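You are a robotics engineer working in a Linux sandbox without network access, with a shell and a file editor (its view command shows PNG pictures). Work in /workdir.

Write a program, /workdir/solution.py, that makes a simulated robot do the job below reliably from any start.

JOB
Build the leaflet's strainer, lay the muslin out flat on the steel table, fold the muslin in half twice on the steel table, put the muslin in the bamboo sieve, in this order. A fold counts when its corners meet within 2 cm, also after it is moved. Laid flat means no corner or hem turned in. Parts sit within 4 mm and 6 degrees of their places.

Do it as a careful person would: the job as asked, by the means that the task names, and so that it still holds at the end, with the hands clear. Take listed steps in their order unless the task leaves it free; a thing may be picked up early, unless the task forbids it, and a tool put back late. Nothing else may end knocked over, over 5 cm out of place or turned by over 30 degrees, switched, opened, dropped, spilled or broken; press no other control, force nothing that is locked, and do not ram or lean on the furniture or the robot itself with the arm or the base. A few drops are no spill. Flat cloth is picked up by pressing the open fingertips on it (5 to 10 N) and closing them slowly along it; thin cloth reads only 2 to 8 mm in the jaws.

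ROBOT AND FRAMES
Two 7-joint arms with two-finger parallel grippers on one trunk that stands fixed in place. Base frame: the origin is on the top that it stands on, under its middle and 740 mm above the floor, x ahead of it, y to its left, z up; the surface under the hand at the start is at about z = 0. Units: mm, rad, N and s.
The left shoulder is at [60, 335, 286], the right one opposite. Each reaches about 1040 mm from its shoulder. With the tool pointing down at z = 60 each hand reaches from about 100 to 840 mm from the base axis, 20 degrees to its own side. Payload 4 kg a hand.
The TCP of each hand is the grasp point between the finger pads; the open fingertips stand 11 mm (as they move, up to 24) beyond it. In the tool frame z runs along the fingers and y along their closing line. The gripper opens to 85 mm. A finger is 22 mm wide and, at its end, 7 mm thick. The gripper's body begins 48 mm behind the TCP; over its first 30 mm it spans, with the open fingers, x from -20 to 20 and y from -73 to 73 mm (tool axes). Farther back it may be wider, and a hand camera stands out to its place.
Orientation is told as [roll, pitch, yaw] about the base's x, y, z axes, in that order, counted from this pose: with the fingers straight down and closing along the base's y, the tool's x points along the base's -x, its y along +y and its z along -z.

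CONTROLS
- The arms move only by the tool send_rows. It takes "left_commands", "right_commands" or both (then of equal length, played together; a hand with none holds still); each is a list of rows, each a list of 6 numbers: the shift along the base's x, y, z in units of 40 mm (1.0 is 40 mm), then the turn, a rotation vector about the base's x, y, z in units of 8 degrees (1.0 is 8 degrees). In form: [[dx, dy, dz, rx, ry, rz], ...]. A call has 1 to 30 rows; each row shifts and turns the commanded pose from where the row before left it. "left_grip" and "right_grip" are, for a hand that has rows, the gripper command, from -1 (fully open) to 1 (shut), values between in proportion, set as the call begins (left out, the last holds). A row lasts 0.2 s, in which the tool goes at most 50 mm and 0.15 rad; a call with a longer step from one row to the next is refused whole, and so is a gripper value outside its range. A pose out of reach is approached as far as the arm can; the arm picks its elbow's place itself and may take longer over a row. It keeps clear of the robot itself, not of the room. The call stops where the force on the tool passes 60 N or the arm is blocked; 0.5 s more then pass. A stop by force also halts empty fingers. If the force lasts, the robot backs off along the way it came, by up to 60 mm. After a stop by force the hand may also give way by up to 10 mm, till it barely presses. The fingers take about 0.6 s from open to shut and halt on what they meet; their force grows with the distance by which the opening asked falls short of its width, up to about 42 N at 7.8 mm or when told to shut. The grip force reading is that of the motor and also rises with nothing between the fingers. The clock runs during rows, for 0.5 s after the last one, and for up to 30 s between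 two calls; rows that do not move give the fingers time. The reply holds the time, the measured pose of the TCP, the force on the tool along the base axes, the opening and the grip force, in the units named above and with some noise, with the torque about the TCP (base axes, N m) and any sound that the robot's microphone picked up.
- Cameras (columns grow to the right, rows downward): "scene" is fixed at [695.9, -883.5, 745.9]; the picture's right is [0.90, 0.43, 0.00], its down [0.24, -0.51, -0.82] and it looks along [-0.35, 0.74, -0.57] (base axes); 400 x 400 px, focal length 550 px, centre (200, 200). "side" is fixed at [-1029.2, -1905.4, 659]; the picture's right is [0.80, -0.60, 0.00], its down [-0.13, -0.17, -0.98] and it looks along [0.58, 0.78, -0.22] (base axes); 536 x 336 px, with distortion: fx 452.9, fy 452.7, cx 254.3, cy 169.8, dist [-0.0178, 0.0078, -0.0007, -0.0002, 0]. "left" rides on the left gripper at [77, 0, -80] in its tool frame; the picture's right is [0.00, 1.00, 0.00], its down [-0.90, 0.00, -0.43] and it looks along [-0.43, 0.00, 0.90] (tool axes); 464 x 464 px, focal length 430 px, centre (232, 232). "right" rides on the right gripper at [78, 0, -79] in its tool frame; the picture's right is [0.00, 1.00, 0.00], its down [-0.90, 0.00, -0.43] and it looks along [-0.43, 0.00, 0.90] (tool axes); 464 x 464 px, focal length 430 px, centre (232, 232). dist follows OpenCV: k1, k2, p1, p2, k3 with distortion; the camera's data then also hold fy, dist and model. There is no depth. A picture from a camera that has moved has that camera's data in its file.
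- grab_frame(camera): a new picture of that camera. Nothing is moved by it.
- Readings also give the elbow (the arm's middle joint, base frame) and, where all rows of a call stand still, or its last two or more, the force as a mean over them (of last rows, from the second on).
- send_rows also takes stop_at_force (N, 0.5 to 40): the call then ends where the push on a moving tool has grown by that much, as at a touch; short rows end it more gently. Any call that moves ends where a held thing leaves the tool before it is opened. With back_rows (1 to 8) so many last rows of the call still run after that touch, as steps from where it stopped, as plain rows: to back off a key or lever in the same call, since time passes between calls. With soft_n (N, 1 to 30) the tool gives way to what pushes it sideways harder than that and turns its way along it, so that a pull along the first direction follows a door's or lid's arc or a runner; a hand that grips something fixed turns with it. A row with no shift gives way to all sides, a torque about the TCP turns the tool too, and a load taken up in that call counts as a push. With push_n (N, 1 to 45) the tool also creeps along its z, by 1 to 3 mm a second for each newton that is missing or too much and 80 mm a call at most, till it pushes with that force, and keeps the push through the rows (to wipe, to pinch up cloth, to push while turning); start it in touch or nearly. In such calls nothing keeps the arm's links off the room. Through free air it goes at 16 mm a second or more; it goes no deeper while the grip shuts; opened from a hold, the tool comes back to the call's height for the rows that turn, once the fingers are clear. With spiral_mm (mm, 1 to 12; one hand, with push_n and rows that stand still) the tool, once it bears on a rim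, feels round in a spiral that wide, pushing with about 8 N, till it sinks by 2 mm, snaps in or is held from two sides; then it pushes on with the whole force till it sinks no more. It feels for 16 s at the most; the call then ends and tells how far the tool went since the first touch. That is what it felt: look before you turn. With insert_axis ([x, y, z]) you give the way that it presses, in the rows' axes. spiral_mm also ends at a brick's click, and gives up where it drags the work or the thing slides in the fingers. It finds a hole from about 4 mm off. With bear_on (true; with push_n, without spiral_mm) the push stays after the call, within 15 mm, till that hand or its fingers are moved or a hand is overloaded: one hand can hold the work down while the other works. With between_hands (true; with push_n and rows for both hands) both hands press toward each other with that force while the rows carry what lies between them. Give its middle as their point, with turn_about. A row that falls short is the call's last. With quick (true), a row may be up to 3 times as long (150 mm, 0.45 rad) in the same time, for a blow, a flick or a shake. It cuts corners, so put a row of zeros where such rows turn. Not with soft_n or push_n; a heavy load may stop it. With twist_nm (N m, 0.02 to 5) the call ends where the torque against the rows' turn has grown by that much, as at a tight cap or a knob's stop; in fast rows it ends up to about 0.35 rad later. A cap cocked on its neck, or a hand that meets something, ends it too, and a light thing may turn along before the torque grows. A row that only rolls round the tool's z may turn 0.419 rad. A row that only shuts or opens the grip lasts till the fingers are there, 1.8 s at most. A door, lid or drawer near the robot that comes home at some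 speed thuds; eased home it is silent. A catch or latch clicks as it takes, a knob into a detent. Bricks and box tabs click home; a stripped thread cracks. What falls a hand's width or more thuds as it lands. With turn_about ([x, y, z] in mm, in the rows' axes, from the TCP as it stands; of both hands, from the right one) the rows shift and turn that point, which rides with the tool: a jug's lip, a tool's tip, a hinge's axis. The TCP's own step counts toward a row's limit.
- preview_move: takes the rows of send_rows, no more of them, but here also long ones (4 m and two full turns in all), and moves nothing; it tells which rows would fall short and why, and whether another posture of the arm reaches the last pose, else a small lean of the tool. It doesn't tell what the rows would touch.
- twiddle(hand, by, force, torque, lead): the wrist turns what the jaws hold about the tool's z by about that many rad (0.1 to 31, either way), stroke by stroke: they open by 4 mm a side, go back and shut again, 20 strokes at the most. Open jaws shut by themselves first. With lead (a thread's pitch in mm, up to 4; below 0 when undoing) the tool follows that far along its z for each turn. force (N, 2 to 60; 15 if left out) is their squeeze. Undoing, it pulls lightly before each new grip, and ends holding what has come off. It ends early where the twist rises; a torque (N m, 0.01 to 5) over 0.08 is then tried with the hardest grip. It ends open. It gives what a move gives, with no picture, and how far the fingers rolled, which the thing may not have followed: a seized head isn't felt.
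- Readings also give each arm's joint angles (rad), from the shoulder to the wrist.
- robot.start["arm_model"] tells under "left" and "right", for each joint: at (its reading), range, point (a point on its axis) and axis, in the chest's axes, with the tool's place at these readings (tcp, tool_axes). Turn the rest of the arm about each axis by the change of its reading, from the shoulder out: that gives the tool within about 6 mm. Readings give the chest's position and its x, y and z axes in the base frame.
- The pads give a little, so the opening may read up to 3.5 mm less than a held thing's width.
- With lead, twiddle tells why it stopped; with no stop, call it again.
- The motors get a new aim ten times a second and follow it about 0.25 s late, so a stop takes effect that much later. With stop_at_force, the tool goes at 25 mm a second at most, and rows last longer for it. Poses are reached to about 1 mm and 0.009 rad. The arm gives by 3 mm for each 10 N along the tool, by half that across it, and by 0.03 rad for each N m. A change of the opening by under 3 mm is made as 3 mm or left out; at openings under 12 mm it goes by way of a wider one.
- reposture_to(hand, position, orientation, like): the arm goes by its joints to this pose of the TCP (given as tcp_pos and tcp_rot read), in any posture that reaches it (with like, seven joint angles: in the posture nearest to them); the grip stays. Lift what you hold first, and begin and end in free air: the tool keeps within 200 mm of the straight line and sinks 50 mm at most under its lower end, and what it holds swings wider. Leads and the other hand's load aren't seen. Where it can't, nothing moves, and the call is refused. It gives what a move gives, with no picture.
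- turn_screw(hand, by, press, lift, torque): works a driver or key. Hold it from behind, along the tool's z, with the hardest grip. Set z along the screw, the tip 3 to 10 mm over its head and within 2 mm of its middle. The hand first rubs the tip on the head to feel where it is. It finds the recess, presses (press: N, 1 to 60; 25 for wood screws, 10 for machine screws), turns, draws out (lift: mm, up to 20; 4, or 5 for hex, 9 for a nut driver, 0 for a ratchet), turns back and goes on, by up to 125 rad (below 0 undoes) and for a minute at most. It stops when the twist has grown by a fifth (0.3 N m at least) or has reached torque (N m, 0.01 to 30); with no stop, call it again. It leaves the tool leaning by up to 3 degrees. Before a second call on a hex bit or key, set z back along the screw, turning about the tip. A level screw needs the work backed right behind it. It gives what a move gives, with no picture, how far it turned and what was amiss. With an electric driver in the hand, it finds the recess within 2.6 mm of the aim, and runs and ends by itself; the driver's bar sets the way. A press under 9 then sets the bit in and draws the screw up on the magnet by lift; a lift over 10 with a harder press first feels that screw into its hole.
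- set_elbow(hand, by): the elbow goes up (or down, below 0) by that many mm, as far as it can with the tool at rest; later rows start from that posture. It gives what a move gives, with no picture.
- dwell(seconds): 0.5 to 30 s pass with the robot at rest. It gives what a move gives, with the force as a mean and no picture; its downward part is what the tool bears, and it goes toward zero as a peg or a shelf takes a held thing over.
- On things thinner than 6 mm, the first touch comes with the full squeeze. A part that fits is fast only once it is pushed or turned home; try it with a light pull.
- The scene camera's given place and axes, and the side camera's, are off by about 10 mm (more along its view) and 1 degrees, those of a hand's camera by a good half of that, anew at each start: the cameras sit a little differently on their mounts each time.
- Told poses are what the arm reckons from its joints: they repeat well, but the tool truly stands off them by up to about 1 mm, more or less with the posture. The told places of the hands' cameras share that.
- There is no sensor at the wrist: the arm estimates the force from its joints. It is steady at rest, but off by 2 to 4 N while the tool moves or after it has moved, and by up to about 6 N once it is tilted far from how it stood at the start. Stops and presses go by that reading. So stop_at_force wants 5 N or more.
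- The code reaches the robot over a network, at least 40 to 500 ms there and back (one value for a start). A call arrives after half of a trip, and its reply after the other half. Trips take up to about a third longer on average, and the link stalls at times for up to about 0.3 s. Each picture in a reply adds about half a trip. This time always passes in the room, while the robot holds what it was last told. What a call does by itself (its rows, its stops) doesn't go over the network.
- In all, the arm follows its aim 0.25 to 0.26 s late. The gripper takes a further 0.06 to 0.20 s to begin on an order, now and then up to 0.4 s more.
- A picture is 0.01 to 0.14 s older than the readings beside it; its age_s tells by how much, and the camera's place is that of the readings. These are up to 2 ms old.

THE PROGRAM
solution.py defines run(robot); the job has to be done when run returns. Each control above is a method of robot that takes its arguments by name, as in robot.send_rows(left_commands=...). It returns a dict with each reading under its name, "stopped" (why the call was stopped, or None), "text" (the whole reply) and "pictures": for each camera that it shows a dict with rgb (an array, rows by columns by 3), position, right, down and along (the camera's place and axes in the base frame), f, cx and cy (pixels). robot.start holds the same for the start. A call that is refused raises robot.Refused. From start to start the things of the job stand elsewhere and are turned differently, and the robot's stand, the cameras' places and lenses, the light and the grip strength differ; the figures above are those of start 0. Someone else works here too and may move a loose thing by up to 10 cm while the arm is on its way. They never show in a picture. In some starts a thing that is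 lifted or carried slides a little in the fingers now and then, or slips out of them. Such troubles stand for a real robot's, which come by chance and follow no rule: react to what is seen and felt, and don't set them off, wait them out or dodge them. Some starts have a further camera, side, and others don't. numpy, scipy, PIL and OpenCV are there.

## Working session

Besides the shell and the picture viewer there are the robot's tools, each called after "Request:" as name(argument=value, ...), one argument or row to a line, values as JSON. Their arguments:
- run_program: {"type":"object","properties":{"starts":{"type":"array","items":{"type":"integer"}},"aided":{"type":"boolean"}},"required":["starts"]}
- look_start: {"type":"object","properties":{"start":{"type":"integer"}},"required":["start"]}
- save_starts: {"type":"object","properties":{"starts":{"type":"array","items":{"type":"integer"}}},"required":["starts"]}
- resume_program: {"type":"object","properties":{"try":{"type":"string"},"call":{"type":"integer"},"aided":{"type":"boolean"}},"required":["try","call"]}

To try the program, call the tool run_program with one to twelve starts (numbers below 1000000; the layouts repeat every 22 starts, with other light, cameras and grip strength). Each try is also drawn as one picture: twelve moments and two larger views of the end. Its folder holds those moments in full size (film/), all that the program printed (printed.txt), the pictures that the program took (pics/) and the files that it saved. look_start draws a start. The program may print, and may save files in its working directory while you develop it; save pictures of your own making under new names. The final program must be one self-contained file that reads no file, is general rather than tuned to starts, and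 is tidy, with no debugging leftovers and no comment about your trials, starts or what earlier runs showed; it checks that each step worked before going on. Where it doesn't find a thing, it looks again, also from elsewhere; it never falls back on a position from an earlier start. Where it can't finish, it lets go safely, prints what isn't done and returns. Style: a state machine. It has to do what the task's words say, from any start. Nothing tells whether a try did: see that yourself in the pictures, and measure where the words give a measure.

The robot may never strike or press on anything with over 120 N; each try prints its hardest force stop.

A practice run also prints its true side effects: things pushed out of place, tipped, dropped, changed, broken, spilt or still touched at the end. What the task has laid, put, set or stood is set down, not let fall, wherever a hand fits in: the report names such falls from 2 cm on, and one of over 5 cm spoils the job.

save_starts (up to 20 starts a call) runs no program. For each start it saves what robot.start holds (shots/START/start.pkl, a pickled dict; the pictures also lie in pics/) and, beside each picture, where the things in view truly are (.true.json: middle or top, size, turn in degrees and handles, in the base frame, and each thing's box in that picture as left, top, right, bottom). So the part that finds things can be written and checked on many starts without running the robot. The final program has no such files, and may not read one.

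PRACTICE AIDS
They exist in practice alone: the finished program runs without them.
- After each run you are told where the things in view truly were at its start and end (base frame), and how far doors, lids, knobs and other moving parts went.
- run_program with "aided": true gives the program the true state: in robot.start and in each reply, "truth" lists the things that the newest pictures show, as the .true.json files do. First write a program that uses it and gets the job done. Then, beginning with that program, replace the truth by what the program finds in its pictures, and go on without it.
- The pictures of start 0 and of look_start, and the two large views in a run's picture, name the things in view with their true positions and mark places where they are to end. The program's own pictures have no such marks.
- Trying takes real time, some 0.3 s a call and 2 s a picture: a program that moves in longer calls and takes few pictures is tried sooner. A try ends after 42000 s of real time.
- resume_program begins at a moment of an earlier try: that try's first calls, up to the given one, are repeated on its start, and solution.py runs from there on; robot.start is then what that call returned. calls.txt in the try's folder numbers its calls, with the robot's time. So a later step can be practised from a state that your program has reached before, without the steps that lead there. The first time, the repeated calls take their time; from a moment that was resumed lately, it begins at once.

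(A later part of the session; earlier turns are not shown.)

```bash
cd /workdir; wc -l src/*; cat tools/mk.sh; cat tmp/r_full.py; cat src/shim.py; cat src/10_geometry.py src/20_vision.py
```

```text
   107 src/10_geometry.py
   320 src/20_vision.py
   139 src/30_outline.py
   354 src/40_motion.py
   304 src/50_strainer.py
   279 src/60_courses.py
   419 src/65_muslin.py
   146 src/70_job.py
    43 src/shim.py
  2111 total
#!/bin/bash
cd /workdir; cat src/[1-7]*.py src/shim.py "$@" > solution.py; python3 -c "import solution"
def run(robot):
  try:
    k=int(np.sum(robot.start['pictures']['scene']['rgb'][::50,::50]))
    var=dict(); V.update(var); note('VAR',var)
    job=Job(Spy(robot)); a,f,n=job.states[State.ASSESS]
    def assess():
        s=a(); M=job.muslin
        if time.time()-_T0>(2600 if M.folds==0 else 3400): print('TIME LIMIT'); return State.DONE
        return s
    job.states[State.ASSESS]=(assess,f,40); job.run()
  except Exception as e: note(traceback.format_exc()); print('EXC',e)

# ---- practice shim
import re, pickle, time, builtins, traceback, sys
np.set_printoptions(precision=1,suppress=True,linewidth=250)
_f=open('log.txt','w'); _T0=time.time()
class Spy:
    n=0; t=0; truth={}
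    def __init__(s,r):
        s.r=r; s.Refused=r.Refused; s.start=r.start
        if 'left_tcp_pos' not in s.start: s.start=r.dwell(seconds=0.5)
        s.last=s.start
    def __getattr__(s,name):
        def call(**k):
            r=getattr(s.r,name)(**k); Spy.n+=1
            if r.get('truth'): Spy.truth=r['truth']
            if name=='grab_frame':
                fr=sys._getframe(1).f_locals.get('self')
                pickle.dump(dict(r,arms={a:b for a,b in s.last.items() if a!='pictures'},mounts=getattr(fr,'mounts',None),casts=getattr(fr,'casts',{})),open(f'p{Spy.n:03d}.pkl','wb'))
            elif 'left_tcp_pos' in r:
                s.last=r; Spy.t=r['t']
                extra=[l for l in r['text'].split('\n') if not l.startswith(('left_','right_','t:','chest','left joints','right joints')) and 'as much as was asked' not in l]
                if extra or name!='send_rows': note('   !',name,str(extra)[:260])
            return r
        return call
def note(*a): builtins.print(f'[{Spy.n} t{Spy.t:.0f} r{time.time()-_T0:.0f}]',*[round(float(x),2) if isinstance(x,(float,np.floating)) else re.sub(r'(\.\d\d)\d+',r'\1',re.sub(r'np.float\d+|array|\n','',str(x))) for x in a],file=_f,flush=True)
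def true(name):
    return [(t['centre'],t['yaw'],t['tilt']) if name!='muslin' else (np.array(t['own_corners'],int).tolist(),t['top_z'],t['lies_open'],sorted(round(float(length(np.subtract(a,b)))) for a,b in itertools.combinations(t['own_corners'],2))) for t in Spy.truth if name in t['name'] and 'centre' in t]
def rel(name,poses,way,corners):
    T=[t['own_corners'] for t in Spy.truth if t['name']=='muslin']
    if not T: return
    C=np.array(T[0]); out=[]
    for h,p in poses.items():
        f=fingertips(p); o=across(way)*np.sign((f-corners.mean(axis=0))@across(way))
        out+=[f"{h[0]}{i}({(q[:2]-f)@way:.0f},{(q[:2]-f)@o:.0f},{q[2]:.0f})" for i,q in enumerate(C) if length(q[:2]-f)<110]
    note('rel',name,*out)
def snap(arms,name,poses):
    if Spy.truth:
        for h in poses: arms.look(h)
        T=true('muslin'); note('snap',name,T and T[0][0],T and T[0][1:])
def keep(job):
    arms,S,room=job.arms,job.strainer,job.room; note('BUILT')
    pickle.dump(dict(mounts=arms.mounts,casts=arms.casts,leaflet=S.leaflet.pose,pan=S.pan.pose,sieve=S.parts[SIEVE][0].pose,table=(room.wall,room.right_edge,room.left_edge)),open('state.pk','wb'))
V=dict(on=1,flip=0,edge=0.5,go=1)
"""Builds the strainer, spreads the muslin, folds it twice and lays it in the sieve.

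Lengths are in mm and angles in degrees, in the base frame. A pose is an array
[x, y, z, yaw, pitch, roll]; for a thing, x, y, z is the middle of its underside.
"""
import copy
import itertools
import re
from collections import Counter
from contextlib import suppress
from dataclasses import dataclass, field
from enum import Enum
from functools import cached_property
from typing import Callable

import cv2
import numpy as np
from scipy.ndimage import gaussian_filter1d
from scipy.optimize import least_squares
from scipy.signal import find_peaks
from scipy.spatial.transform import Rotation

HANDS = ("left", "right")
OTHER = {"left": "right", "right": "left"}
SIDE = {"left": 1, "right": -1}
YAW, PITCH, ROLL = 3, 4, 5


class Setback(Exception):
    """A step did not work, but may be tried again."""


# ---------------------------------------------------------------- geometry

def pose(x=0.0, y=0.0, z=0.0, yaw=0.0, pitch=0.0, roll=0.0):
    return np.array([x, y, z, yaw, pitch, roll], float)


def axes_of(p):
    """The rotation matrix of a pose."""
    (cy, cp, cr), (sy, sp, sr) = np.cos(np.radians(p[3:])), np.sin(np.radians(p[3:]))
    return np.array([[cy * cp, cy * sp * sr - sy * cr, cy * sp * cr + sy * sr],
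                     [sy * cp, sy * sp * sr + cy * cr, sy * sp * cr - cy * sr],
                     [-sp, cp * sr, cp * cr]])


def to_base(p, points):
    return np.asarray(points, float) @ axes_of(p).T + p[:3]


def to_local(p, points):
    return (np.asarray(points, float) - p[:3]) @ axes_of(p)


def pose_from(place, axes, yaw_near):
    roll, pitch, yaw = Rotation.from_matrix(axes).as_euler("xyz", degrees=True)
    return pose(*place, yaw_near + wrap(yaw - yaw_near), pitch, roll)


def placed(frame, local):
    """A pose that is given in this frame, in the base frame."""
    return pose_from(to_base(frame, local[:3]), axes_of(frame) @ axes_of(local), frame[3] + local[3])


def seen_from(frame, p):
    """A pose that is given in the base frame, in this frame."""
    return pose_from(to_local(frame, p[:3]), axes_of(frame).T @ axes_of(p), p[3] - frame[3])


def wrap(angle, period=360.0):
    return (angle + period / 2) % period - period / 2


def length(v):
    return np.linalg.norm(v, axis=-1)


def unit(v):
    v = np.asarray(v, float)
    return v / (length(v)[..., None] + 1e-9)


def heading(v):
    return np.degrees(np.arctan2(v[1], v[0]))


def direction(angle):
    return np.array([np.cos(np.radians(angle)), np.sin(np.radians(angle))])


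def across(v):
    """A vector of the plane, turned a quarter to the left."""
    return np.stack([-v[..., 1], v[..., 0]], axis=-1)


def at_height(points, z):
    points = np.asarray(points, float)[..., :2]
    return np.concatenate([points, np.broadcast_to(z, points.shape[:-1])[..., None]], axis=-1)


def box_corners(box):
    return np.array(list(itertools.product(*box)), float)


def between(a, b, count):
    """So many evenly spaced poses after a, up to b."""
    return a + np.multiply.outer(np.arange(1, count + 1) / count, b - a)


# ---------------------------------------------------------------- pictures

@dataclass(frozen=True)
class Grid:
    """A map of the table top: rows run along x, columns along y."""
    low: tuple
    high: tuple
    cell: float

    @cached_property
    def points(self):
        spans = [np.arange(a, b, self.cell) for a, b in zip(self.low, self.high)]
        return np.stack(np.meshgrid(*spans, indexing="ij"), axis=-1)

    def pixel(self, points):
        return ((np.asarray(points)[..., :2] - self.low) / self.cell)[..., ::-1]

    def place(self, pixels):
        return np.asarray(pixels)[..., ::-1] * self.cell + self.low


ROOM = Grid((-100, -620), (800, 700), 3.0)


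def sample(image, pixels):
    """The image's values at an array (n, m, 2) of pixels, and 0 outside it."""
    pixels = np.clip(pixels, -1e4, 1e4).astype(np.float32)
    return cv2.remap(image.astype(np.float32), pixels[..., 0], pixels[..., 1], cv2.INTER_LINEAR)


class View:
    """A hand camera's picture, with that camera's mounting error and, once known, its colour cast."""

    def __init__(self, picture, hand, mount, cast=None):
        self.hand, self.mount, self.known_cast = hand, mount, cast
        self.rgb = np.asarray(picture["rgb"], np.float32)
        self.told_place = np.array(picture["position"], float)
        self.told_axes = np.array([picture["right"], picture["down"], picture["along"]], float).T
        self.focal, self.centre = picture["f"], np.array([picture["cx"], picture["cy"]]) - 0.5
        self.clear = np.zeros(self.rgb.shape[:2], np.uint8)
        self.clear[2:-2, 2:-2] = 1

    def camera(self, mount=None):
        mount = self.mount if mount is None else mount
        return self.told_place + self.told_axes @ mount[:3], self.told_axes @ axes_of(mount)

    def project(self, points, mount=None):
        place, axes = self.camera(mount)
        local = (np.asarray(points) - place) @ axes
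        return self.centre + self.focal * local[..., :2] / np.maximum(local[..., 2:], 1.0)

    def rays(self, pixels):
        return unit(at_height((np.asarray(pixels) - self.centre) / self.focal, 1.0) @ self.camera()[1].T)

    def hide(self, points):
        """Leaves out what a solid with these corners covers."""
        place, axes = self.camera()
        ahead = points[(points - place) @ axes[:, 2] > 15]
        if len(ahead) > 2:
            cv2.fillConvexPoly(self.clear, cv2.convexHull(self.project(ahead).astype(np.int32)), 0)

    def without(self, things):
        """A copy of the view that leaves these things out."""
        view = copy.copy(self)
        view.clear = self.clear.copy()
        for thing in things:
            for solid in thing.solids():
                view.hide(solid)
        return view

    def from_above(self, image, grid, z):
        """The image laid on the plane at height z, and where on it the camera has a clear view."""
        pixels = self.project(at_height(grid.points, z))
        seen = sample(self.clear, pixels) > 0.99
        return sample(image, pixels) * seen, seen

    @cached_property
    def cast(self):
        """The steel's colour in this picture."""
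        logs = np.log(cv2.GaussianBlur(self.rgb, (0, 0), 1.0) + 1)
        red, yellow = logs[..., 0] - logs[..., 1], logs[..., 1] - logs[..., 2]
        grey = (self.clear > 0) & (logs[..., 1] > 4) & (self.rgb.max(axis=2) < 245)
        counts, reds, yellows = np.histogram2d(red[grey], yellow[grey], 50, [(-0.2, 0.14), (-0.26, 0.14)])
        i, j = np.unravel_index(cv2.GaussianBlur(counts, (0, 0), 2).argmax(), counts.shape)
        return np.exp([reds[i:i + 2].mean(), 0, -yellows[j:j + 2].mean()])

    @cached_property
    def balanced(self):
        """The picture, coloured so that the steel is grey."""
        return self.rgb / np.float32(self.cast if self.known_cast is None else self.known_cast)

    @cached_property
    def tint(self):
        """How much redder and how much yellower each pixel is than the steel."""
        r, g, b = cv2.split(np.log(cv2.GaussianBlur(self.balanced, (0, 0), 0.8) + 8))
        return r - g, g - b

    @cached_property
    def warmth(self):
        """Red against blue, little changed by shade."""
        r, _, b = cv2.split(cv2.GaussianBlur(self.balanced, (0, 0), 0.6))
        return (r - b) / (r + b + 250)


def finger_boxes(opening):
    """The room that the two fingers take, in the hand's frame."""
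    return [((-15, 15), ((opening / 2 - 3) * side, (opening / 2 + thickness) * side), (opening / 7 + low, 45))
            for side in (-1, 1) for thickness, low in ((20, -27), (45, 0))]


# ---------------------------------------------------------------- rigid parts

@dataclass(frozen=True)
class Shape:
    name: str
    boxes: tuple               # each as its spans along x, y and z
    period: float              # the turn after which it looks the same
    warm: int = 1              # 1 where it is redder than the steel, -1 where it is bluer
    coloured: Callable = None  # tells from a pixel's tint whether it may be of this part
    bevel: float = 0.0

    @cached_property
    def size(self):
        return np.ptp(np.vstack([box_corners(box) for box in self.boxes]), axis=0)


def batten(bar_y, bar_z, half_width, height, bevel=1.6):
    """A bar with a block at each end."""
    blocks = [(x, (-half_width, half_width), (0.5, height)) for x in ((121, 133.5), (-133.5, -121))]
    return Shape("batten", (((-121, 121), bar_y, bar_z), *blocks), 180, 1,
                 lambda red, yellow: (red > 0.2) & (yellow < red + 0.06), bevel)


PAN = Shape("pan", (((-120, 120), (-95, 95), (0, 75)),), 180, -1,
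            lambda red, yellow: red + yellow < -0.35)
SIEVE = Shape("sieve", (((-108, 108), (-108, 108), (0, 42)),), 90, 1,
              lambda red, yellow: (red > 0.08) & (red < 0.4) & (yellow > 0.27) & (yellow > red))
BATTEN = batten((-7.5, 7.5), (0.5, 17), 11.5, 25)
BATTEN_ON_ITS_SIDE = batten((-12.5, 4.5), (4, 19), 12.5, 23)  # with its underside towards -y
BATTEN_OVERTURNED = batten((-7.5, 7.5), (8, 25), 11.5, 25)
BATTEN_ASLANT = batten((-10, 10), (2, 22), 14, 26, 9)          # half rolled over in a notch
LEAFLET = Shape("leaflet", (((0, 8), (-210, 210), (0, 297)), ((0, 165), (-160, 160), (90, 200))), 360)
LEAFLET_LEAN, LEAFLET_DEPTH = 26, 200

ON_A_TOP = pose(300, 300, 0.01, 60, 0.01, 0.01)     # how far a fit may change each part of a pose
ANYHOW = pose(30, 30, 10, 15, 5, 0.01)
MOUNT_PLAY = pose(6, 6, 8, 0.7, 0.7, 0.7)
AIM_PLAY = pose(0.01, 0.01, 0.01, 0.01, 0.2, 0.2)


@dataclass(eq=False)
class Thing:
    shape: Shape
    pose: np.ndarray
    play: np.ndarray = field(default_factory=ON_A_TOP.copy)
    seen: float = 0.0   # how much of its outline was in view: 1 is once round
    match: float = 0.0  # the share of that which lay on an edge in the picture

    @property
    def found(self):
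        return self.seen > 0.45 and self.match > 0.52

    def solids(self, margin=0.0):
        return [to_base(self.pose, box_corners(np.array(box) + [-margin, margin])) for box in self.shape.boxes]


def outline_points(thing, view):
    """Points of the thing's silhouette in its own frame, and their outward normals in the picture."""
    cuts = np.multiply.outer(1 - np.eye(3), [1, -1]) * thing.shape.bevel
    corners = [np.unique(np.vstack([box_corners(box + cut) for cut in cuts]), axis=0) for box in thing.shape.boxes]
    pixels = [view.project(to_base(thing.pose, c)).astype(np.float32) for c in corners]
    hulls = [cv2.convexHull(p, returnPoints=False)[:, 0] for p in pixels]
    points, normals = [], []
    for k, hull in enumerate(hulls):
        others = [pixels[j][hulls[j]] for j in range(len(hulls)) if j != k]
        for a, b in zip(hull, np.roll(hull, -1)):
            edge = corners[k][b] - corners[k][a]
            count = int(min(length(edge) / 3, length(pixels[k][b] - pixels[k][a]) / 2.5))
            along = corners[k][a] + np.outer((np.arange(count) + 1) / (count + 1), edge)
            normal = -across(unit(pixels[k][b] - pixels[k][a]))
            for point, pixel in zip(along, view.project(to_base(thing.pose, along))):
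                if all(cv2.pointPolygonTest(other, tuple(pixel), True) < -2 for other in others):
                    points.append(point)
                    normals.append(normal)
    return np.reshape(points, (-1, 3)), np.reshape(normals, (-1, 2))


def find_edges(thing, view, reach):
    """Pairs the silhouette's points with the colour edges found within `reach` pixels of them."""
    points, normals = outline_points(thing, view)
    if not len(points):
        return points, normals, normals, 0.0, 0.0
    steps = np.arange(-reach - 1, reach + 1.01, 0.25)
    places = to_base(thing.pose, points)
    pixels = view.project(places)
    strides = normals * np.maximum(1, 330 / length(places - view.told_place))[:, None]
    lines = pixels[:, None] + steps[:, None] * strides[:, None]
    visible = sample(view.clear, lines).min(axis=1) > 0.99
    profile = sample(view.warmth, lines) * thing.shape.warm
    drop = profile[:, :-8] - profile[:, 8:]
    peak = (drop * (1 - 0.4 * np.abs(steps[4:-4]) / reach)).argmax(axis=1)
    height = drop[np.arange(len(drop)), peak]
    near = np.abs(np.arange(drop.shape[1]) - peak[:, None]) <= 8
    weights = np.maximum(drop - 0.5 * height[:, None], 0) * near + 1e-12
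    offsets = weights @ steps[4:-4] / weights.sum(axis=1)
    good = visible & (height > 0.014)
    found = pixels + offsets[:, None] * strides
    return points[good], normals[good], found[good], visible.mean(), (good & (np.abs(offsets) < 1.6)).mean()


def fit(things, views, reaches=(14, 7, 4, 3), mount_play=None):
    """Moves the things, and the cameras' mounts if they have play, till the outlines fit the pictures."""
    mounts = {id(view.mount): view.mount for view in views if mount_play is not None}
    unknowns = [thing.pose for thing in things] + list(mounts.values())
    first = np.array(unknowns)
    play = np.array([thing.play for thing in things] + [mount_play for _ in mounts])

    def misfit(change, edges, reach):
        values = first + change.reshape(-1, 6) * play
        mount_of = dict(zip(mounts, values[len(things):]))
        errors = np.concatenate([
            ((view.project(to_base(values[k], points), mount_of.get(id(view.mount))) - found) * normals).sum(axis=1)
            for k, view, (points, normals, found, _, _) in edges])
        return np.concatenate([errors / (1 + (4 * errors / reach) ** 2) ** 0.35, 2 * change])

    for reach in reaches:
        edges = [(k, view, find_edges(thing, view, reach)) for k, thing in enumerate(things) for view in views]
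        change = least_squares(misfit, ((unknowns - first) / play).ravel(), args=(edges, reach),
                               x_scale="jac", max_nfev=12).x
        for unknown, value in zip(unknowns, first + change.reshape(-1, 6) * play):
            unknown[:] = value
    for thing in things:
        seen, hit = np.sum([find_edges(thing, view, 3)[3:] for view in views], axis=0)
        thing.seen, thing.match = seen, hit / (seen + 1e-9)


def candidates(shape, views, z=0.0, count=3):
    """The likeliest places, by colour and size, of a part that stands at height z."""
    votes, seen = np.zeros((2,) + ROOM.points.shape[:2], np.float32)
    for view in views:
        colour, clear = view.from_above(shape.coloured(*view.tint), ROOM, z + shape.boxes[0][2][1])
        votes += (2 * colour - 1) * clear
        seen += clear
    votes /= np.maximum(seen, 1)
    half = np.array([shape.size[0], np.ptp(shape.boxes[0][1])]) / 2
    offsets = Grid((-180, -180), (181, 181), ROOM.cell).points
    yaws, scores = np.arange(0, shape.period, 3.0), []
    for yaw in yaws:
        beyond = (np.abs(offsets @ axes_of(pose(yaw=yaw))[:2, :2]) - half).max(axis=-1)
        inside, rim = (beyond < 0) & (beyond > -30), (beyond > 5) & (beyond < 20)
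        scores.append(cv2.filter2D(votes, -1, (inside / inside.sum() - rim / rim.sum()) / 2,
                                   borderType=cv2.BORDER_CONSTANT))
    best, turn, things = np.max(scores, axis=0), np.argmax(scores, axis=0), []
    while len(things) < count and best.max() > 0.35:
        cell = np.unravel_index(best.argmax(), best.shape)
        things.append(Thing(shape, pose(*ROOM.points[cell], z, yaws[turn[cell]])))
        local = to_local(things[-1].pose, at_height(ROOM.points, z))[..., :2]
        best[(np.abs(local) < half * [1.5, 1] + 14).all(axis=-1)] = 0
    return things


def find(shape, views, z=0.0, play=ON_A_TOP):
    """All parts of this shape that the views show standing at height z."""
    things = []
    for thing in candidates(shape, views, z):
        thing.play = play
        fit([thing], views)
        if thing.found and all(length((thing.pose - other.pose)[:2]) > 15 for other in things):
            things.append(thing)
    return things


# ---------------------------------------------------------------- the room

def pale(red, yellow):
    return (np.abs(red) < 0.12) & (np.abs(yellow) < 0.22)


# Rows across the leaflet's lower drawings: how far up its face, from where to where, and the colour.
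LEAFLET_PRINT = (
    (10, -200, 200, pale), (22, -148, -52, SIEVE.coloured), (25, 110, 200, pale), (44, 85, 148, PAN.coloured),
    (70, -205, -162, pale), (70, -148, -52, SIEVE.coloured), (70, -40, 30, pale), (70, 70, 135, SIEVE.coloured),
    (90, 42, 162, SIEVE.coloured), (90, 170, 205, pale), (114, -148, -52, SIEVE.coloured),
    (114, 65, 130, SIEVE.coloured), (134, 10, 200, pale))


def mapped(views, coloured, z=0.0):
    """For each place at height z, the share of the views of it that show this colour."""
    maps = [view.from_above(coloured(*view.tint), ROOM, z) for view in views]
    return sum(colour for colour, _ in maps) / np.maximum(sum(np.float32(seen) for _, seen in maps), 1)


def find_leaflet(views):
    """The leaflet, by its drawings."""
    maps = [mapped(views, coloured, up * np.cos(np.radians(LEAFLET_LEAN))) for up, _, _, coloured in LEAFLET_PRINT]
    offsets = Grid((-240, -240), (241, 241), ROOM.cell)
    best, leaflet = 0.7 * len(maps), None
    for yaw in np.arange(-30, 30.1, 1.5):
        face, score = pose(yaw=yaw, pitch=LEAFLET_LEAN), 0.0
        for colour, (up, start, end, _) in zip(maps, LEAFLET_PRINT):
            a, b = np.round(offsets.pixel(to_base(face, [[0, start, up], [0, end, up]]))).astype(int)
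            row = cv2.line(np.zeros(offsets.points.shape[:2], np.float32), a, b, 1.0)
            score = score + cv2.filter2D(colour, -1, row / row.sum(), borderType=cv2.BORDER_CONSTANT)
        score = cv2.GaussianBlur(score, (0, 0), 1)
        if score.max() > best:
            face[:2] = ROOM.points[np.unravel_index(score.argmax(), score.shape)]
            best, leaflet = score.max(), Thing(LEAFLET, face)
    return leaflet


def find_table(views, leaflet):
    """The steel top's far edge (x), and its right and its left edge (y). It mirrors the wall, but reaches past the leaflet."""
    for view in views:
        view.hide(leaflet.solids(8)[0])
    steel = mapped(views, lambda red, yellow: (np.abs(red) < 0.07) & (np.abs(yellow) < 0.24)) > 0.4
    steel = cv2.morphologyEx(steel.astype(np.uint8), cv2.MORPH_OPEN, np.ones((6, 6), np.uint8))
    xs, ys = ROOM.points[steel.sum(axis=1) > 25, 0, 0], ROOM.points[0, steel.sum(axis=0) > 70, 1]
    return (max(*xs, leaflet.pose[0] + LEAFLET_DEPTH), ys.min(), ys.max()) if len(xs) and len(ys) else None
```

```bash
cd /workdir; cat src/30_outline.py src/40_motion.py
```

```text
# ---------------------------------------------------------------- the muslin's outline

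FINE = Grid((-20, -340), (700, 520), 1.5)


@dataclass
class Tip:
    """A place where the outline comes to a point."""
    place: np.ndarray
    outward: np.ndarray
    angle: float
    index: int


@dataclass
class Outline:
    points: np.ndarray   # 2 mm apart, anticlockwise
    hidden: np.ndarray   # those of them beyond which no camera could see

    @cached_property
    def area(self):
        return cv2.contourArea(self.points)

    @cached_property
    def middle(self):
        moments = cv2.moments(self.points)
        return np.array([moments["m10"], moments["m01"]]) / moments["m00"]

    @cached_property
    def box(self):
        """The corners of the smallest rectangle round it, anticlockwise, with a long side first."""
        corners = cv2.boxPoints(cv2.minAreaRect(self.points)).astype(float)
        corners = corners[np.argsort(heading((corners - corners.mean(axis=0)).T))]
        return np.roll(corners, -length(np.diff(corners[:3], axis=0)).argmax(), axis=0)

    @cached_property
    def size(self):
        return length(np.diff(self.box[:3], axis=0))

    @cached_property
    def corners(self):
        """Where the lines of its four sides meet, in the order of the box's corners."""
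        lines = []
        for a, b in zip(self.box, np.roll(self.box, -1, axis=0)):
            along, inside = (self.points - a) @ (b - a) / length(b - a) ** 2, (self.points - self.middle) @ across(b - a)
            side = self.points[(np.abs(along - 0.5) < 0.38) & (inside < 0)]
            way, point = cv2.fitLine(side, cv2.DIST_HUBER, 0, 0.01, 0.01).reshape(2, 2)
            lines.append(np.cross([*point, 1], [*way, 0]))
        meetings = np.cross(np.roll(lines, 1, axis=0), lines)
        return meetings[:, :2] / meetings[:, 2:]

    @cached_property
    def sides(self):
        return length(np.roll(self.corners, -1, axis=0) - self.corners)

    @cached_property
    def extremes(self):
        """How far it reaches out at each corner, along both sides: hems may bow inward between these points."""
        axes, places = unit(np.diff(self.box[:3], axis=0)), []
        for corner in self.corners:
            ways, distances = axes * np.sign(axes @ (corner - self.middle))[:, None], length(self.points - corner)
            places.append((self.points[distances < distances.min() + 18] @ ways.T).max(axis=0) @ ways)
        return np.array(places)

    @cached_property
    def dents(self):
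        """How far the outline stays from each of its corners. A blunt tip counts for more."""
        short, blunt = (length(places[:, None] - self.points).min(axis=1) for places in (self.corners, self.extremes))
        return np.maximum(short, blunt + 5.5)

    @cached_property
    def tips(self):
        behind, ahead = (unit(sum(np.roll(self.points, way * k, axis=0) - self.points for k in range(8, 22)))
                         for way in (1, -1))
        angles = (heading(behind.T) - heading(ahead.T)) % 360
        sharpest = np.min([np.roll(angles, k) for k in range(-11, 12)], axis=0)
        return [Tip(self.points[k].astype(float), -unit(behind[k] + ahead[k]), angles[k], k)
                for k in np.flatnonzero((angles == sharpest) & (angles < 155))]

    def stretch(self, first, second):
        """The outline's points from one tip on to another."""
        return np.roll(self.points, -first.index, axis=0)[:(second.index - first.index) % len(self.points) + 1]


def find_cloth(views, room):
    """The outline of what is warm in colour in every view of it and has a sharp edge, unlike the steel's reflections."""
    x, y = FINE.points.transpose(2, 0, 1)
    on_table = (x < room.wall - 10) & (y < room.left_edge - 6)
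    maps, proofs = [], 0
    for view in views:
        for solid in room.solids():
            view.hide(solid)
        glare = cv2.GaussianBlur(view.rgb[..., 0], (0, 0), 0.8) > 246
        maps.append(view.from_above(np.maximum(view.warmth, np.where(glare, 0.06, -1)), FINE, 2))
        proofs = proofs + view.from_above(2 - glare, FINE, 2)[0]
    seen = on_table & (proofs > 1.5)
    warmth = np.min([np.where(clear, warm, 1) for warm, clear in maps], axis=0) * seen
    disc = cv2.getStructuringElement(cv2.MORPH_ELLIPSE, (9, 9))
    smooth = cv2.GaussianBlur(warmth, (0, 0), 1)
    contrast = np.max([cv2.morphologyEx(cv2.GaussianBlur(warm, (0, 0), 1), cv2.MORPH_GRADIENT, disc)
                       * cv2.erode(np.uint8(clear), disc, iterations=2) for warm, clear in maps], axis=0)
    best, core = 3.0, None
    for level in np.arange(0.015, 0.061, 0.005):
        patches = cv2.morphologyEx(np.uint8((smooth > level) & (smooth < 0.13)), cv2.MORPH_OPEN, np.ones((3, 3)))
        for rim in cv2.findContours(patches, cv2.RETR_EXTERNAL, cv2.CHAIN_APPROX_NONE)[0]:
            score = (np.minimum(contrast[rim[:, 0, 1], rim[:, 0, 0]], 0.06) - 0.025).sum()
            if score > best and cv2.contourArea(rim) * FINE.cell ** 2 > 2500:
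                best, core = score, cv2.fillPoly(np.zeros_like(patches), [rim], 1)
    if core is None:
        return None
    high, low = cv2.dilate(smooth, disc), cv2.erode(smooth, disc)
    edge = (2 * warmth > high + low) & (high - low > 0.025)
    cloth = (cv2.dilate(core, disc) & edge) | cv2.erode(core, np.ones((3, 3)))
    rim = max(cv2.findContours(cloth, cv2.RETR_EXTERNAL, cv2.CHAIN_APPROX_NONE)[0], key=len)[:, 0]
    points = gaussian_filter1d(FINE.place(rim), 1.2, axis=0, mode="wrap")
    run = np.cumsum(length(points - np.roll(points, 1, axis=0)))
    points = np.column_stack([np.interp(np.arange(0, run[-1], 2), run, v, period=run[-1]) for v in points.T])
    hidden = sample(cv2.erode(np.uint8(seen), disc), FINE.pixel(points)[None])[0] < 0.5
    return Outline(np.float32(points), points[hidden])


def hem_beyond(view, point, outward, reach):
    """How far beyond the point the outermost sharp edge lies in a close view, or None. The steel's reflections are blurred."""
    steps = np.arange(-reach, reach, 0.3)
    lines = point + steps[:, None] * outward + np.arange(-8.5, 9, 0.5)[:, None, None] * across(outward)
    pixels = view.project(at_height(lines, 2))
    colours = sample(np.sqrt(view.balanced), pixels).reshape(7, 5, -1, 3).mean(axis=1)
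    colours += 2 * (colours - colours.mean(axis=2, keepdims=True))
    fine, coarse = (gaussian_filter1d(colours, width, axis=1, order=1) for width in (2, 9))
    visible = cv2.erode(sample(view.clear, pixels), np.ones((1, 15))).reshape(7, 5, -1).min(axis=1) > 0.99
    found = []
    for sharpness in (length(fine) - length(coarse)) * visible:
        peaks, _ = find_peaks(sharpness, height=max(0.15, 0.2 * sharpness.max()))
        found.extend(steps[peaks[-1:]])
    if len(found) > 3 and np.sort(np.abs(found - np.median(found)))[3] < 3:
        return np.median(found)
    return None


# ---------------------------------------------------------------- room and reach

SHOULDER = {hand: np.array([60.0, 335.0 * SIDE[hand], 286.0]) for hand in HANDS}
UPPER_ARM, FOREARM, HAND_LENGTH = 421, 314, 310
WIDE_OPEN, PINCH_OPENING = 85, 36
FINGERTIPS = 24   # how far the shut fingertips stand beyond the grasp point
PARKED = {"left": pose(400, 420, 320, 150), "right": pose(400, -440, 320, 210)}
ASIDE = pose(300, -640, 420, 150)   # the right hand's place while the left one is over the pan


def holding(tip):
    """The hand's pose in which its fingertips have this pose, with their lowest edge at its height."""
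    edge = np.abs(axes_of(tip)[2, :2]) @ [11, 8]
    return pose(*to_base(tip, [0, 0, FINGERTIPS]) + [0, 0, edge], *tip[3:])


def tip_of(p):
    """The other way round."""
    return 2 * p - holding(p)


def fingertips(p):
    return to_base(p, [0, 0, -FINGERTIPS])[:2]


def hand_balls(p, opening):
    """Balls (x, y, z, radius) that fill a hand, its camera and its wrist."""
    finger = opening / 2
    balls = [(-78, 0, 100, 20), (45, 0, 105, 24), (0, 0, 125, 40), (0, 0, 175, 38), (0, 0, 225, 38),
             (0, 0, 275, 48), (0, 0, 310, 55)]
    for side in (-1, 1):
        balls += [(-55, 28 * side, 155, 26), (0, 48 * side, 72, 22), (0, (finger + 18) * side, 32, 17),
                  (0, (finger + 2) * side, -6, 10)]
    balls = np.array(balls, float)
    return np.column_stack([to_base(p, balls[:, :3]), balls[:, 3]])


def gap(balls, others):
    return (length(balls[:, None, :3] - others[:, :3]) - balls[:, None, 3] - others[:, 3]).min()


def wrist_of(hand, p):
    """Where the wrist is, from the shoulder."""
    return to_base(p, [0, 0, HAND_LENGTH]) - SHOULDER[hand]


def unwound(hand, p):
    """The pose with its yaw counted within the one turn that the wrist can make."""
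    bearing = heading(wrist_of(hand, p))
    return pose(*p[:3], bearing + (p[3] - bearing) % 360, *p[4:])


def forearm_to(wrist):
    """The forearm's direction, with the elbow up."""
    reach = length(wrist)
    bend = np.clip((FOREARM ** 2 + reach ** 2 - UPPER_ARM ** 2) / (2 * FOREARM * reach), -1, 1)
    slope = np.arcsin(wrist[2] / reach) - np.arccos(bend)
    return np.append(unit(wrist[:2]) * np.cos(slope), np.sin(slope))


def arm_balls(hand, p, opening):
    """Balls that fill an arm and its hand."""
    wrist = wrist_of(hand, p)
    elbow = wrist - FOREARM * forearm_to(wrist)
    points = np.vstack([between(wrist, elbow, 4), between(elbow, 0.5 * elbow, 2)])
    return np.vstack([hand_balls(p, opening), np.column_stack([points + SHOULDER[hand], np.full(len(points), 55)])])


def strain(hand, p):
    """0 where the arm takes this pose with ease, 1 or more at its limits."""
    wrist = wrist_of(hand, p)
    reach, out = length(wrist), length(wrist[:2])
    kink = np.degrees(np.arccos(np.clip(-forearm_to(wrist) @ axes_of(p)[:, 2], -1, 1)))
    twist = abs(p[3] - heading(wrist) - 180)
    return max(0.0, (300 - reach) / 45, (reach - 680) / 42, (270 - out) / 110, (kink - 95) / 20,
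               (twist - 140) / 30, (abs(heading(wrist)) - 80) / 30)


class Room:
    """What the hands have to keep clear of."""

    POSTS = ((0, 0, 62, 120), (0, 0, 35, 800), (60, 330, 50, 340), (60, -330, 50, 340))  # x, y, radius, height

    def __init__(self):
        self.wall, self.right_edge, self.left_edge = np.inf, -np.inf, np.inf
        self.things = []

    def distances(self, points, ignore=()):
        """From each point to the nearest obstacle other than the table top."""
        nearest = self.wall - points[:, 0]
        for x, y, radius, height in self.POSTS:
            nearest = np.minimum(nearest, np.maximum(length(points[:, :2] - [x, y]) - radius, points[:, 2] - height))
        for thing in self.things:
            if thing not in ignore:
                local = to_local(thing.pose, points)
                for low, high in np.transpose(thing.shape.boxes, (0, 2, 1)):
                    beyond = np.maximum(low - local, local - high)
                    nearest = np.minimum(nearest, length(np.maximum(beyond, 0)) + np.minimum(beyond.max(axis=1), 0))
        return nearest

    def solids(self):
        """The corners of everything that may block a view."""
        ring = direction(np.arange(0, 360, 30)).T
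        posts = [np.vstack([at_height([x, y] + radius * ring, z) for z in (0, min(height, 340))])
                 for x, y, radius, height in self.POSTS]
        return posts + [thing.solids(4)[0] if thing.shape is LEAFLET else np.vstack(thing.solids(4)) for thing in self.things]

    def clearance(self, balls, ignore=()):
        return (self.distances(balls[:, :3], ignore) - balls[:, 3]).min()


def awkwardness(room, poses, ignore=()):
    """Near 0 where the hands take these poses with ease and in the clear, over 1 at the limit."""
    cost, bodies = 0.0, []
    for hand, p in poses.items():
        balls = arm_balls(hand, p, PINCH_OPENING)
        radii = balls[:, 3]
        off_table = np.where(radii > 10, np.maximum(balls[:, 2], balls[:, 1] - room.left_edge), np.inf)
        free = np.minimum(room.distances(balls[:, :3], ignore), off_table) - radii
        cost += strain(hand, p) ** 4 + 7 * max(0, 1 - (free / np.clip(1.3 * radii - 5, 12, 32)).min()) ** 2
        bodies.append(balls)
    if len(poses) > 1:
        crossed = (poses["right"] - poses["left"])[1]
        cost += (max(0, 35 - gap(*bodies)) / 18) ** 2 + (max(0, crossed) / 200) ** 2
    return cost


def find_way(start, goal, clear, moving):
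    """Waypoints for a pair of hands: straight, else over the top, else where branches from both ends meet."""
    if clear(start, goal):
        return [goal]
    trees = [[start]], [[goal]]
    for rise in (0, 70, 150):
        up, over = start.copy(), goal.copy()
        up[:, 2] = over[:, 2] = np.maximum(start, goal)[:, 2] + rise * moving[:, 0]
        if clear(start, up) and clear(goal, over):
            if clear(up, over):
                return [up, over, goal]
            trees[0].append([start, up])
            trees[1].append([goal, over])
    chance = np.random.default_rng(0)
    for k in range(2500):
        near, far = trees[k % 2], trees[1 - k % 2]
        branch = near[int(len(near) * chance.random() ** 2)]
        stride = chance.normal(size=(2, 6)) * pose(70, 70, 60, 25) * chance.random()
        node = branch[-1] + chance.random((2, 6)) ** 3 * (far[0][0] - branch[-1]) + moving * stride
        if clear(branch[-1], node):
            near.append(branch + [node])
            other = min(far, key=lambda other: length(other[-1] - node).sum() * (1 + chance.random()))
            if clear(node, other[-1]):
                way, kept = (near[-1] + other[::-1])[::1 - 2 * (k % 2)], [0]
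                while kept[-1] < len(way) - 1:
                    reached = (j for j in range(len(way) - 1, kept[-1] + 1, -1) if clear(way[kept[-1]], way[j]))
                    kept.append(next(reached, kept[-1] + 1))
                return [way[j] for j in kept[1:]]
    return None


def eye_pose(target, distance, yaw, tilt=0.0):
    """The hand's pose in which its camera looks at the target, so far tilted from straight down."""
    p = pose(yaw=yaw, pitch=25.5 - tilt)
    p[:3] = to_base(pose(*target, yaw, -tilt), [0, 0, distance]) - axes_of(p) @ [-77, 0, 80]
    return p


# ---------------------------------------------------------------- the arms

class Slipped(Setback):
    """What a hand held has left it."""


class Arms:
    def __init__(self, robot, room):
        self.robot, self.room = robot, room
        self.readings = robot.start
        self.mounts = {hand: pose() for hand in HANDS}
        self.casts = {}
        self.last_yaw = {hand: 180.0 for hand in HANDS}

    def pose(self, hand):
        roll, pitch, yaw = np.degrees(self.readings[hand + "_tcp_rot"])
        yaw = self.last_yaw[hand] + wrap(yaw - self.last_yaw[hand])
        return pose(*self.readings[hand + "_tcp_pos"], yaw, pitch, roll)

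    def opening(self, hand):
        return self.readings[hand + "_gripper_width"]

    def force(self, hand):
        return np.array(self.readings[hand + "_contact_force"], float)

    def balls(self, hand):
        return hand_balls(self.pose(hand), self.opening(hand))

    def play(self, paths, grips=None, despite_slips=False, **options):
        """Takes the hands through their poses, one a row. Tells whether a touch ended it early."""
        options.update({hand + "_grip": 1 - 2 * opening / WIDE_OPEN for hand, opening in (grips or {}).items()})
        done, aims = 0, {hand: self.pose(hand) for hand in paths}
        while done < max(map(len, paths.values())):
            commands = {}
            for hand, path in paths.items():
                poses = np.vstack([aims[hand], path[done:done + 30]])
                turns = Rotation.from_matrix([axes_of(b) @ axes_of(a).T for a, b in zip(poses, poses[1:])])
                rows = np.hstack([np.diff(poses[:, :3], axis=0) / 40, turns.as_rotvec(degrees=True) / 8])
                commands[hand + "_commands"], aims[hand] = rows.tolist(), poses[-1]
            self.readings = self.robot.send_rows(**commands, **options)
            stopped = self.readings["stopped"]
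            row = re.search(r"stopped in row (\d+)", self.readings["text"])
            done += int(row[1]) if row else 30
            self.last_yaw.update({hand: path[:done][-1][YAW] for hand, path in paths.items()})
            if stopped and "left the tool" in stopped:
                if not despite_slips:
                    raise Slipped(stopped)
                aims = {hand: self.pose(hand) for hand in paths}
                paths = {hand: [*between(aims[hand], path[:done][-1], 3), *path[done:]] for hand, path in paths.items()}
                done = 0
            elif stopped:
                if not options.keys() & {"stop_at_force", "spiral_mm"}:
                    raise Setback(stopped)
                return True
        return False

    def move(self, routes, step=45.0, grips=None, rest=1, **options):
        """Moves each hand in straight lines through its pose or poses, `step` mm a row."""
        routes = {hand: np.vstack([self.pose(hand), route]) for hand, route in routes.items()}
        paths = {hand: [] for hand in routes}
        for k in range(1, max(map(len, routes.values()))):
            legs = {hand: route[[min(k - 1, len(route) - 1), min(k, len(route) - 1)]] for hand, route in routes.items()}
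            count = max(max(length((b - a)[:3]) / step, length((b - a)[3:]) / max(7.5, step / 6)) for a, b in legs.values())
            for hand, (a, b) in legs.items():
                paths[hand].extend(between(a, b, int(count) + 1))
        return self.play({hand: path + path[-1:] * rest for hand, path in paths.items()}, grips, **options)

    def shift(self, hands, by, **options):
        return self.move({hand: self.pose(hand) + pose(*by) for hand in hands}, **options)

    def grip(self, hands, opening, **options):
        self.shift(hands, (0, 0, 0), grips={hand: opening for hand in hands}, **{"rest": 0, **options})

    def route(self, goals, opening=None, load=None, ignore=()):
        """For each of these hands, the poses by which it gets to its goal in the clear, with the balls of its load."""
        start = np.array([self.pose(hand) for hand in HANDS])
        goal = np.array([goals.get(hand, p) for hand, p in zip(HANDS, start)])

        def trouble(pair):
            bodies, values = [], []
            for hand, p in zip(HANDS, pair):
                balls = arm_balls(hand, p, opening if hand in goals and opening else self.opening(hand))
                if hand in goals and load is not None:
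                    balls = np.vstack([balls, np.column_stack([to_base(p, load[:, :3]), load[:, 3]])])
                if hand in goals:
                    values += [15 - self.room.clearance(balls, ignore), 70 - (balls[:, 2] - balls[:, 3]).min(),
                               30 * (strain(hand, p) - 0.9)]
                bodies.append(balls)
            return np.array(values + [20 - gap(*bodies)])

        ends = [(end, np.maximum(trouble(end), 0) + 2) for end in (start, goal)]

        def limits(pair):
            """Only near its ends may the way be as tight as they are."""
            return np.max([tight if length((pair - end)[:, :3]).max() < 90 else np.minimum(tight, 10) for end, tight in ends], axis=0)

        def clear(a, b):
            pairs = between(a, b, int(length(b - a).max() / 20) + 1)
            return all((trouble(pair) < limits(pair)).all() for pair in itertools.chain(pairs[::-5], pairs))

        way = find_way(start, goal, clear, np.array([[hand in goals] for hand in HANDS]))
        if way is None:
            raise Setback("there is no clear way for the hands")
        return {hand: [pair[HANDS.index(hand)] for pair in way] for hand in goals}

    def travel(self, goals, opening=None):
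        """Takes empty hands through free air, and straightens an arm whose elbow has drifted on the way."""
        grips = None if opening is None else {hand: opening for hand in goals}
        self.move(self.route(goals, opening), grips=grips, rest=2)
        for hand, goal in goals.items():
            awry = abs(self.readings[hand + "_joint angles"][2]) > 0.9 or length(self.pose(hand) - goal) > 8
            balls = self.balls(hand)
            if awry and goal[2] > 200 and min(self.room.clearance(balls), gap(balls, self.balls(OTHER[hand]))) > 90:
                with suppress(self.robot.Refused):
                    self.reposture(hand, goal)
        self.check_arrival(goals)

    def check_arrival(self, goals):
        for hand, goal in goals.items():
            if length(self.pose(hand) - goal) > 8:
                raise Setback(f"the {hand} hand fell short of its place")

    def reposture(self, hand, p):
        """Goes to a pose in free air, with the elbow up and the wrist unwound."""
        bearing = heading(wrist_of(hand, p))
        like = [-SIDE[hand] * np.radians(bearing), 0.2, 0, 1.6, 0, 1.3, -SIDE[hand] * np.radians(p[3] - bearing - 180)]
        self.readings = self.robot.reposture_to(hand=hand, position=p[:3].tolist(), like=[float(v) for v in like],
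                                                orientation=np.radians(wrap(p[:2:-1])).tolist())
        self.last_yaw[hand] = p[3]

    def park(self, *hands):
        away = {hand: PARKED[hand] for hand in hands if length(self.pose(hand) - PARKED[hand]) > 8}
        if away:
            self.travel(away)

    def drag(self, hand, path, opening):
        """Presses the fingertips on what lies under them in the first of these poses, and slides it through the others."""
        self.park(OTHER[hand])
        self.travel({hand: path[0] + pose(z=90)}, opening)
        self.move({hand: path[0] + pose(z=30)}, rest=0)
        self.move({hand: path[0] + pose(z=4)}, step=10, stop_at_force=9)
        self.shift([hand], (0, 0, 0), rest=6, push_n=7)
        self.move({hand: self.pose(hand) + np.subtract(path[1:], path[0])}, step=10, push_n=7, despite_slips=True)
        self.shift([hand], (0, 0, 90), step=25, despite_slips=True)

    def settle(self):
        """Sets down whatever the hands hold, and takes them out of the way."""
        holders = [hand for hand in HANDS if 0.4 < self.opening(hand) < 22]
        if holders:
            self.shift(holders, (0, 0, 28 - min(self.pose(hand)[2] for hand in holders)), step=10,
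                       stop_at_force=9, despite_slips=True)
            self.grip(holders, PINCH_OPENING, rest=1)
        low = [hand for hand in HANDS if self.pose(hand)[2] < 200]
        if low:
            self.shift(low, (0, 0, 70), step=25)
        self.park(*HANDS)

    def viewpoint(self, hand, target, distance, yaws=range(0, 360, 30), tilts=(0, 12, 25)):
        """The easiest pose for looking at the target, from nearer if need be. The first of the tilts is preferred."""
        def cost(p):
            balls = hand_balls(p, WIDE_OPEN)
            tight = max(0, 30 - self.room.clearance(balls), 50 - gap(balls, self.balls(OTHER[hand])))
            return (3 * strain(hand, p) ** 2 + tight / 10 + abs(p[3] - self.pose(hand)[3]) / 400
                    + abs(p[4] - poses[0][4]) / 60)

        for nearer in range(0, 121, 30):
            poses = [unwound(hand, eye_pose(target, distance - nearer, yaw, tilt)) for tilt in tilts for yaw in yaws]
            best = min(poses, key=cost)
            if strain(hand, best) < 0.85:
                break
        return best

    def look(self, hand):
        picture = self.robot.grab_frame(camera=hand)["pictures"][hand]
        view = View(picture, hand, self.mounts[hand], self.casts.get(hand))
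        for box in finger_boxes(self.opening(hand)):
            view.hide(to_base(self.pose(hand), box_corners(box)))
        for *centre, radius in self.balls(OTHER[hand]):
            view.hide(centre + box_corners([(-radius, radius)] * 3) @ view.told_axes.T)
        return view

    def look_from(self, viewpoints):
        self.travel(viewpoints, WIDE_OPEN)
        return [self.look(hand) for hand in viewpoints]

    def look_at(self, hand, *where, **how):
        return self.look_from({hand: self.viewpoint(hand, *where, **how)})[0]
```

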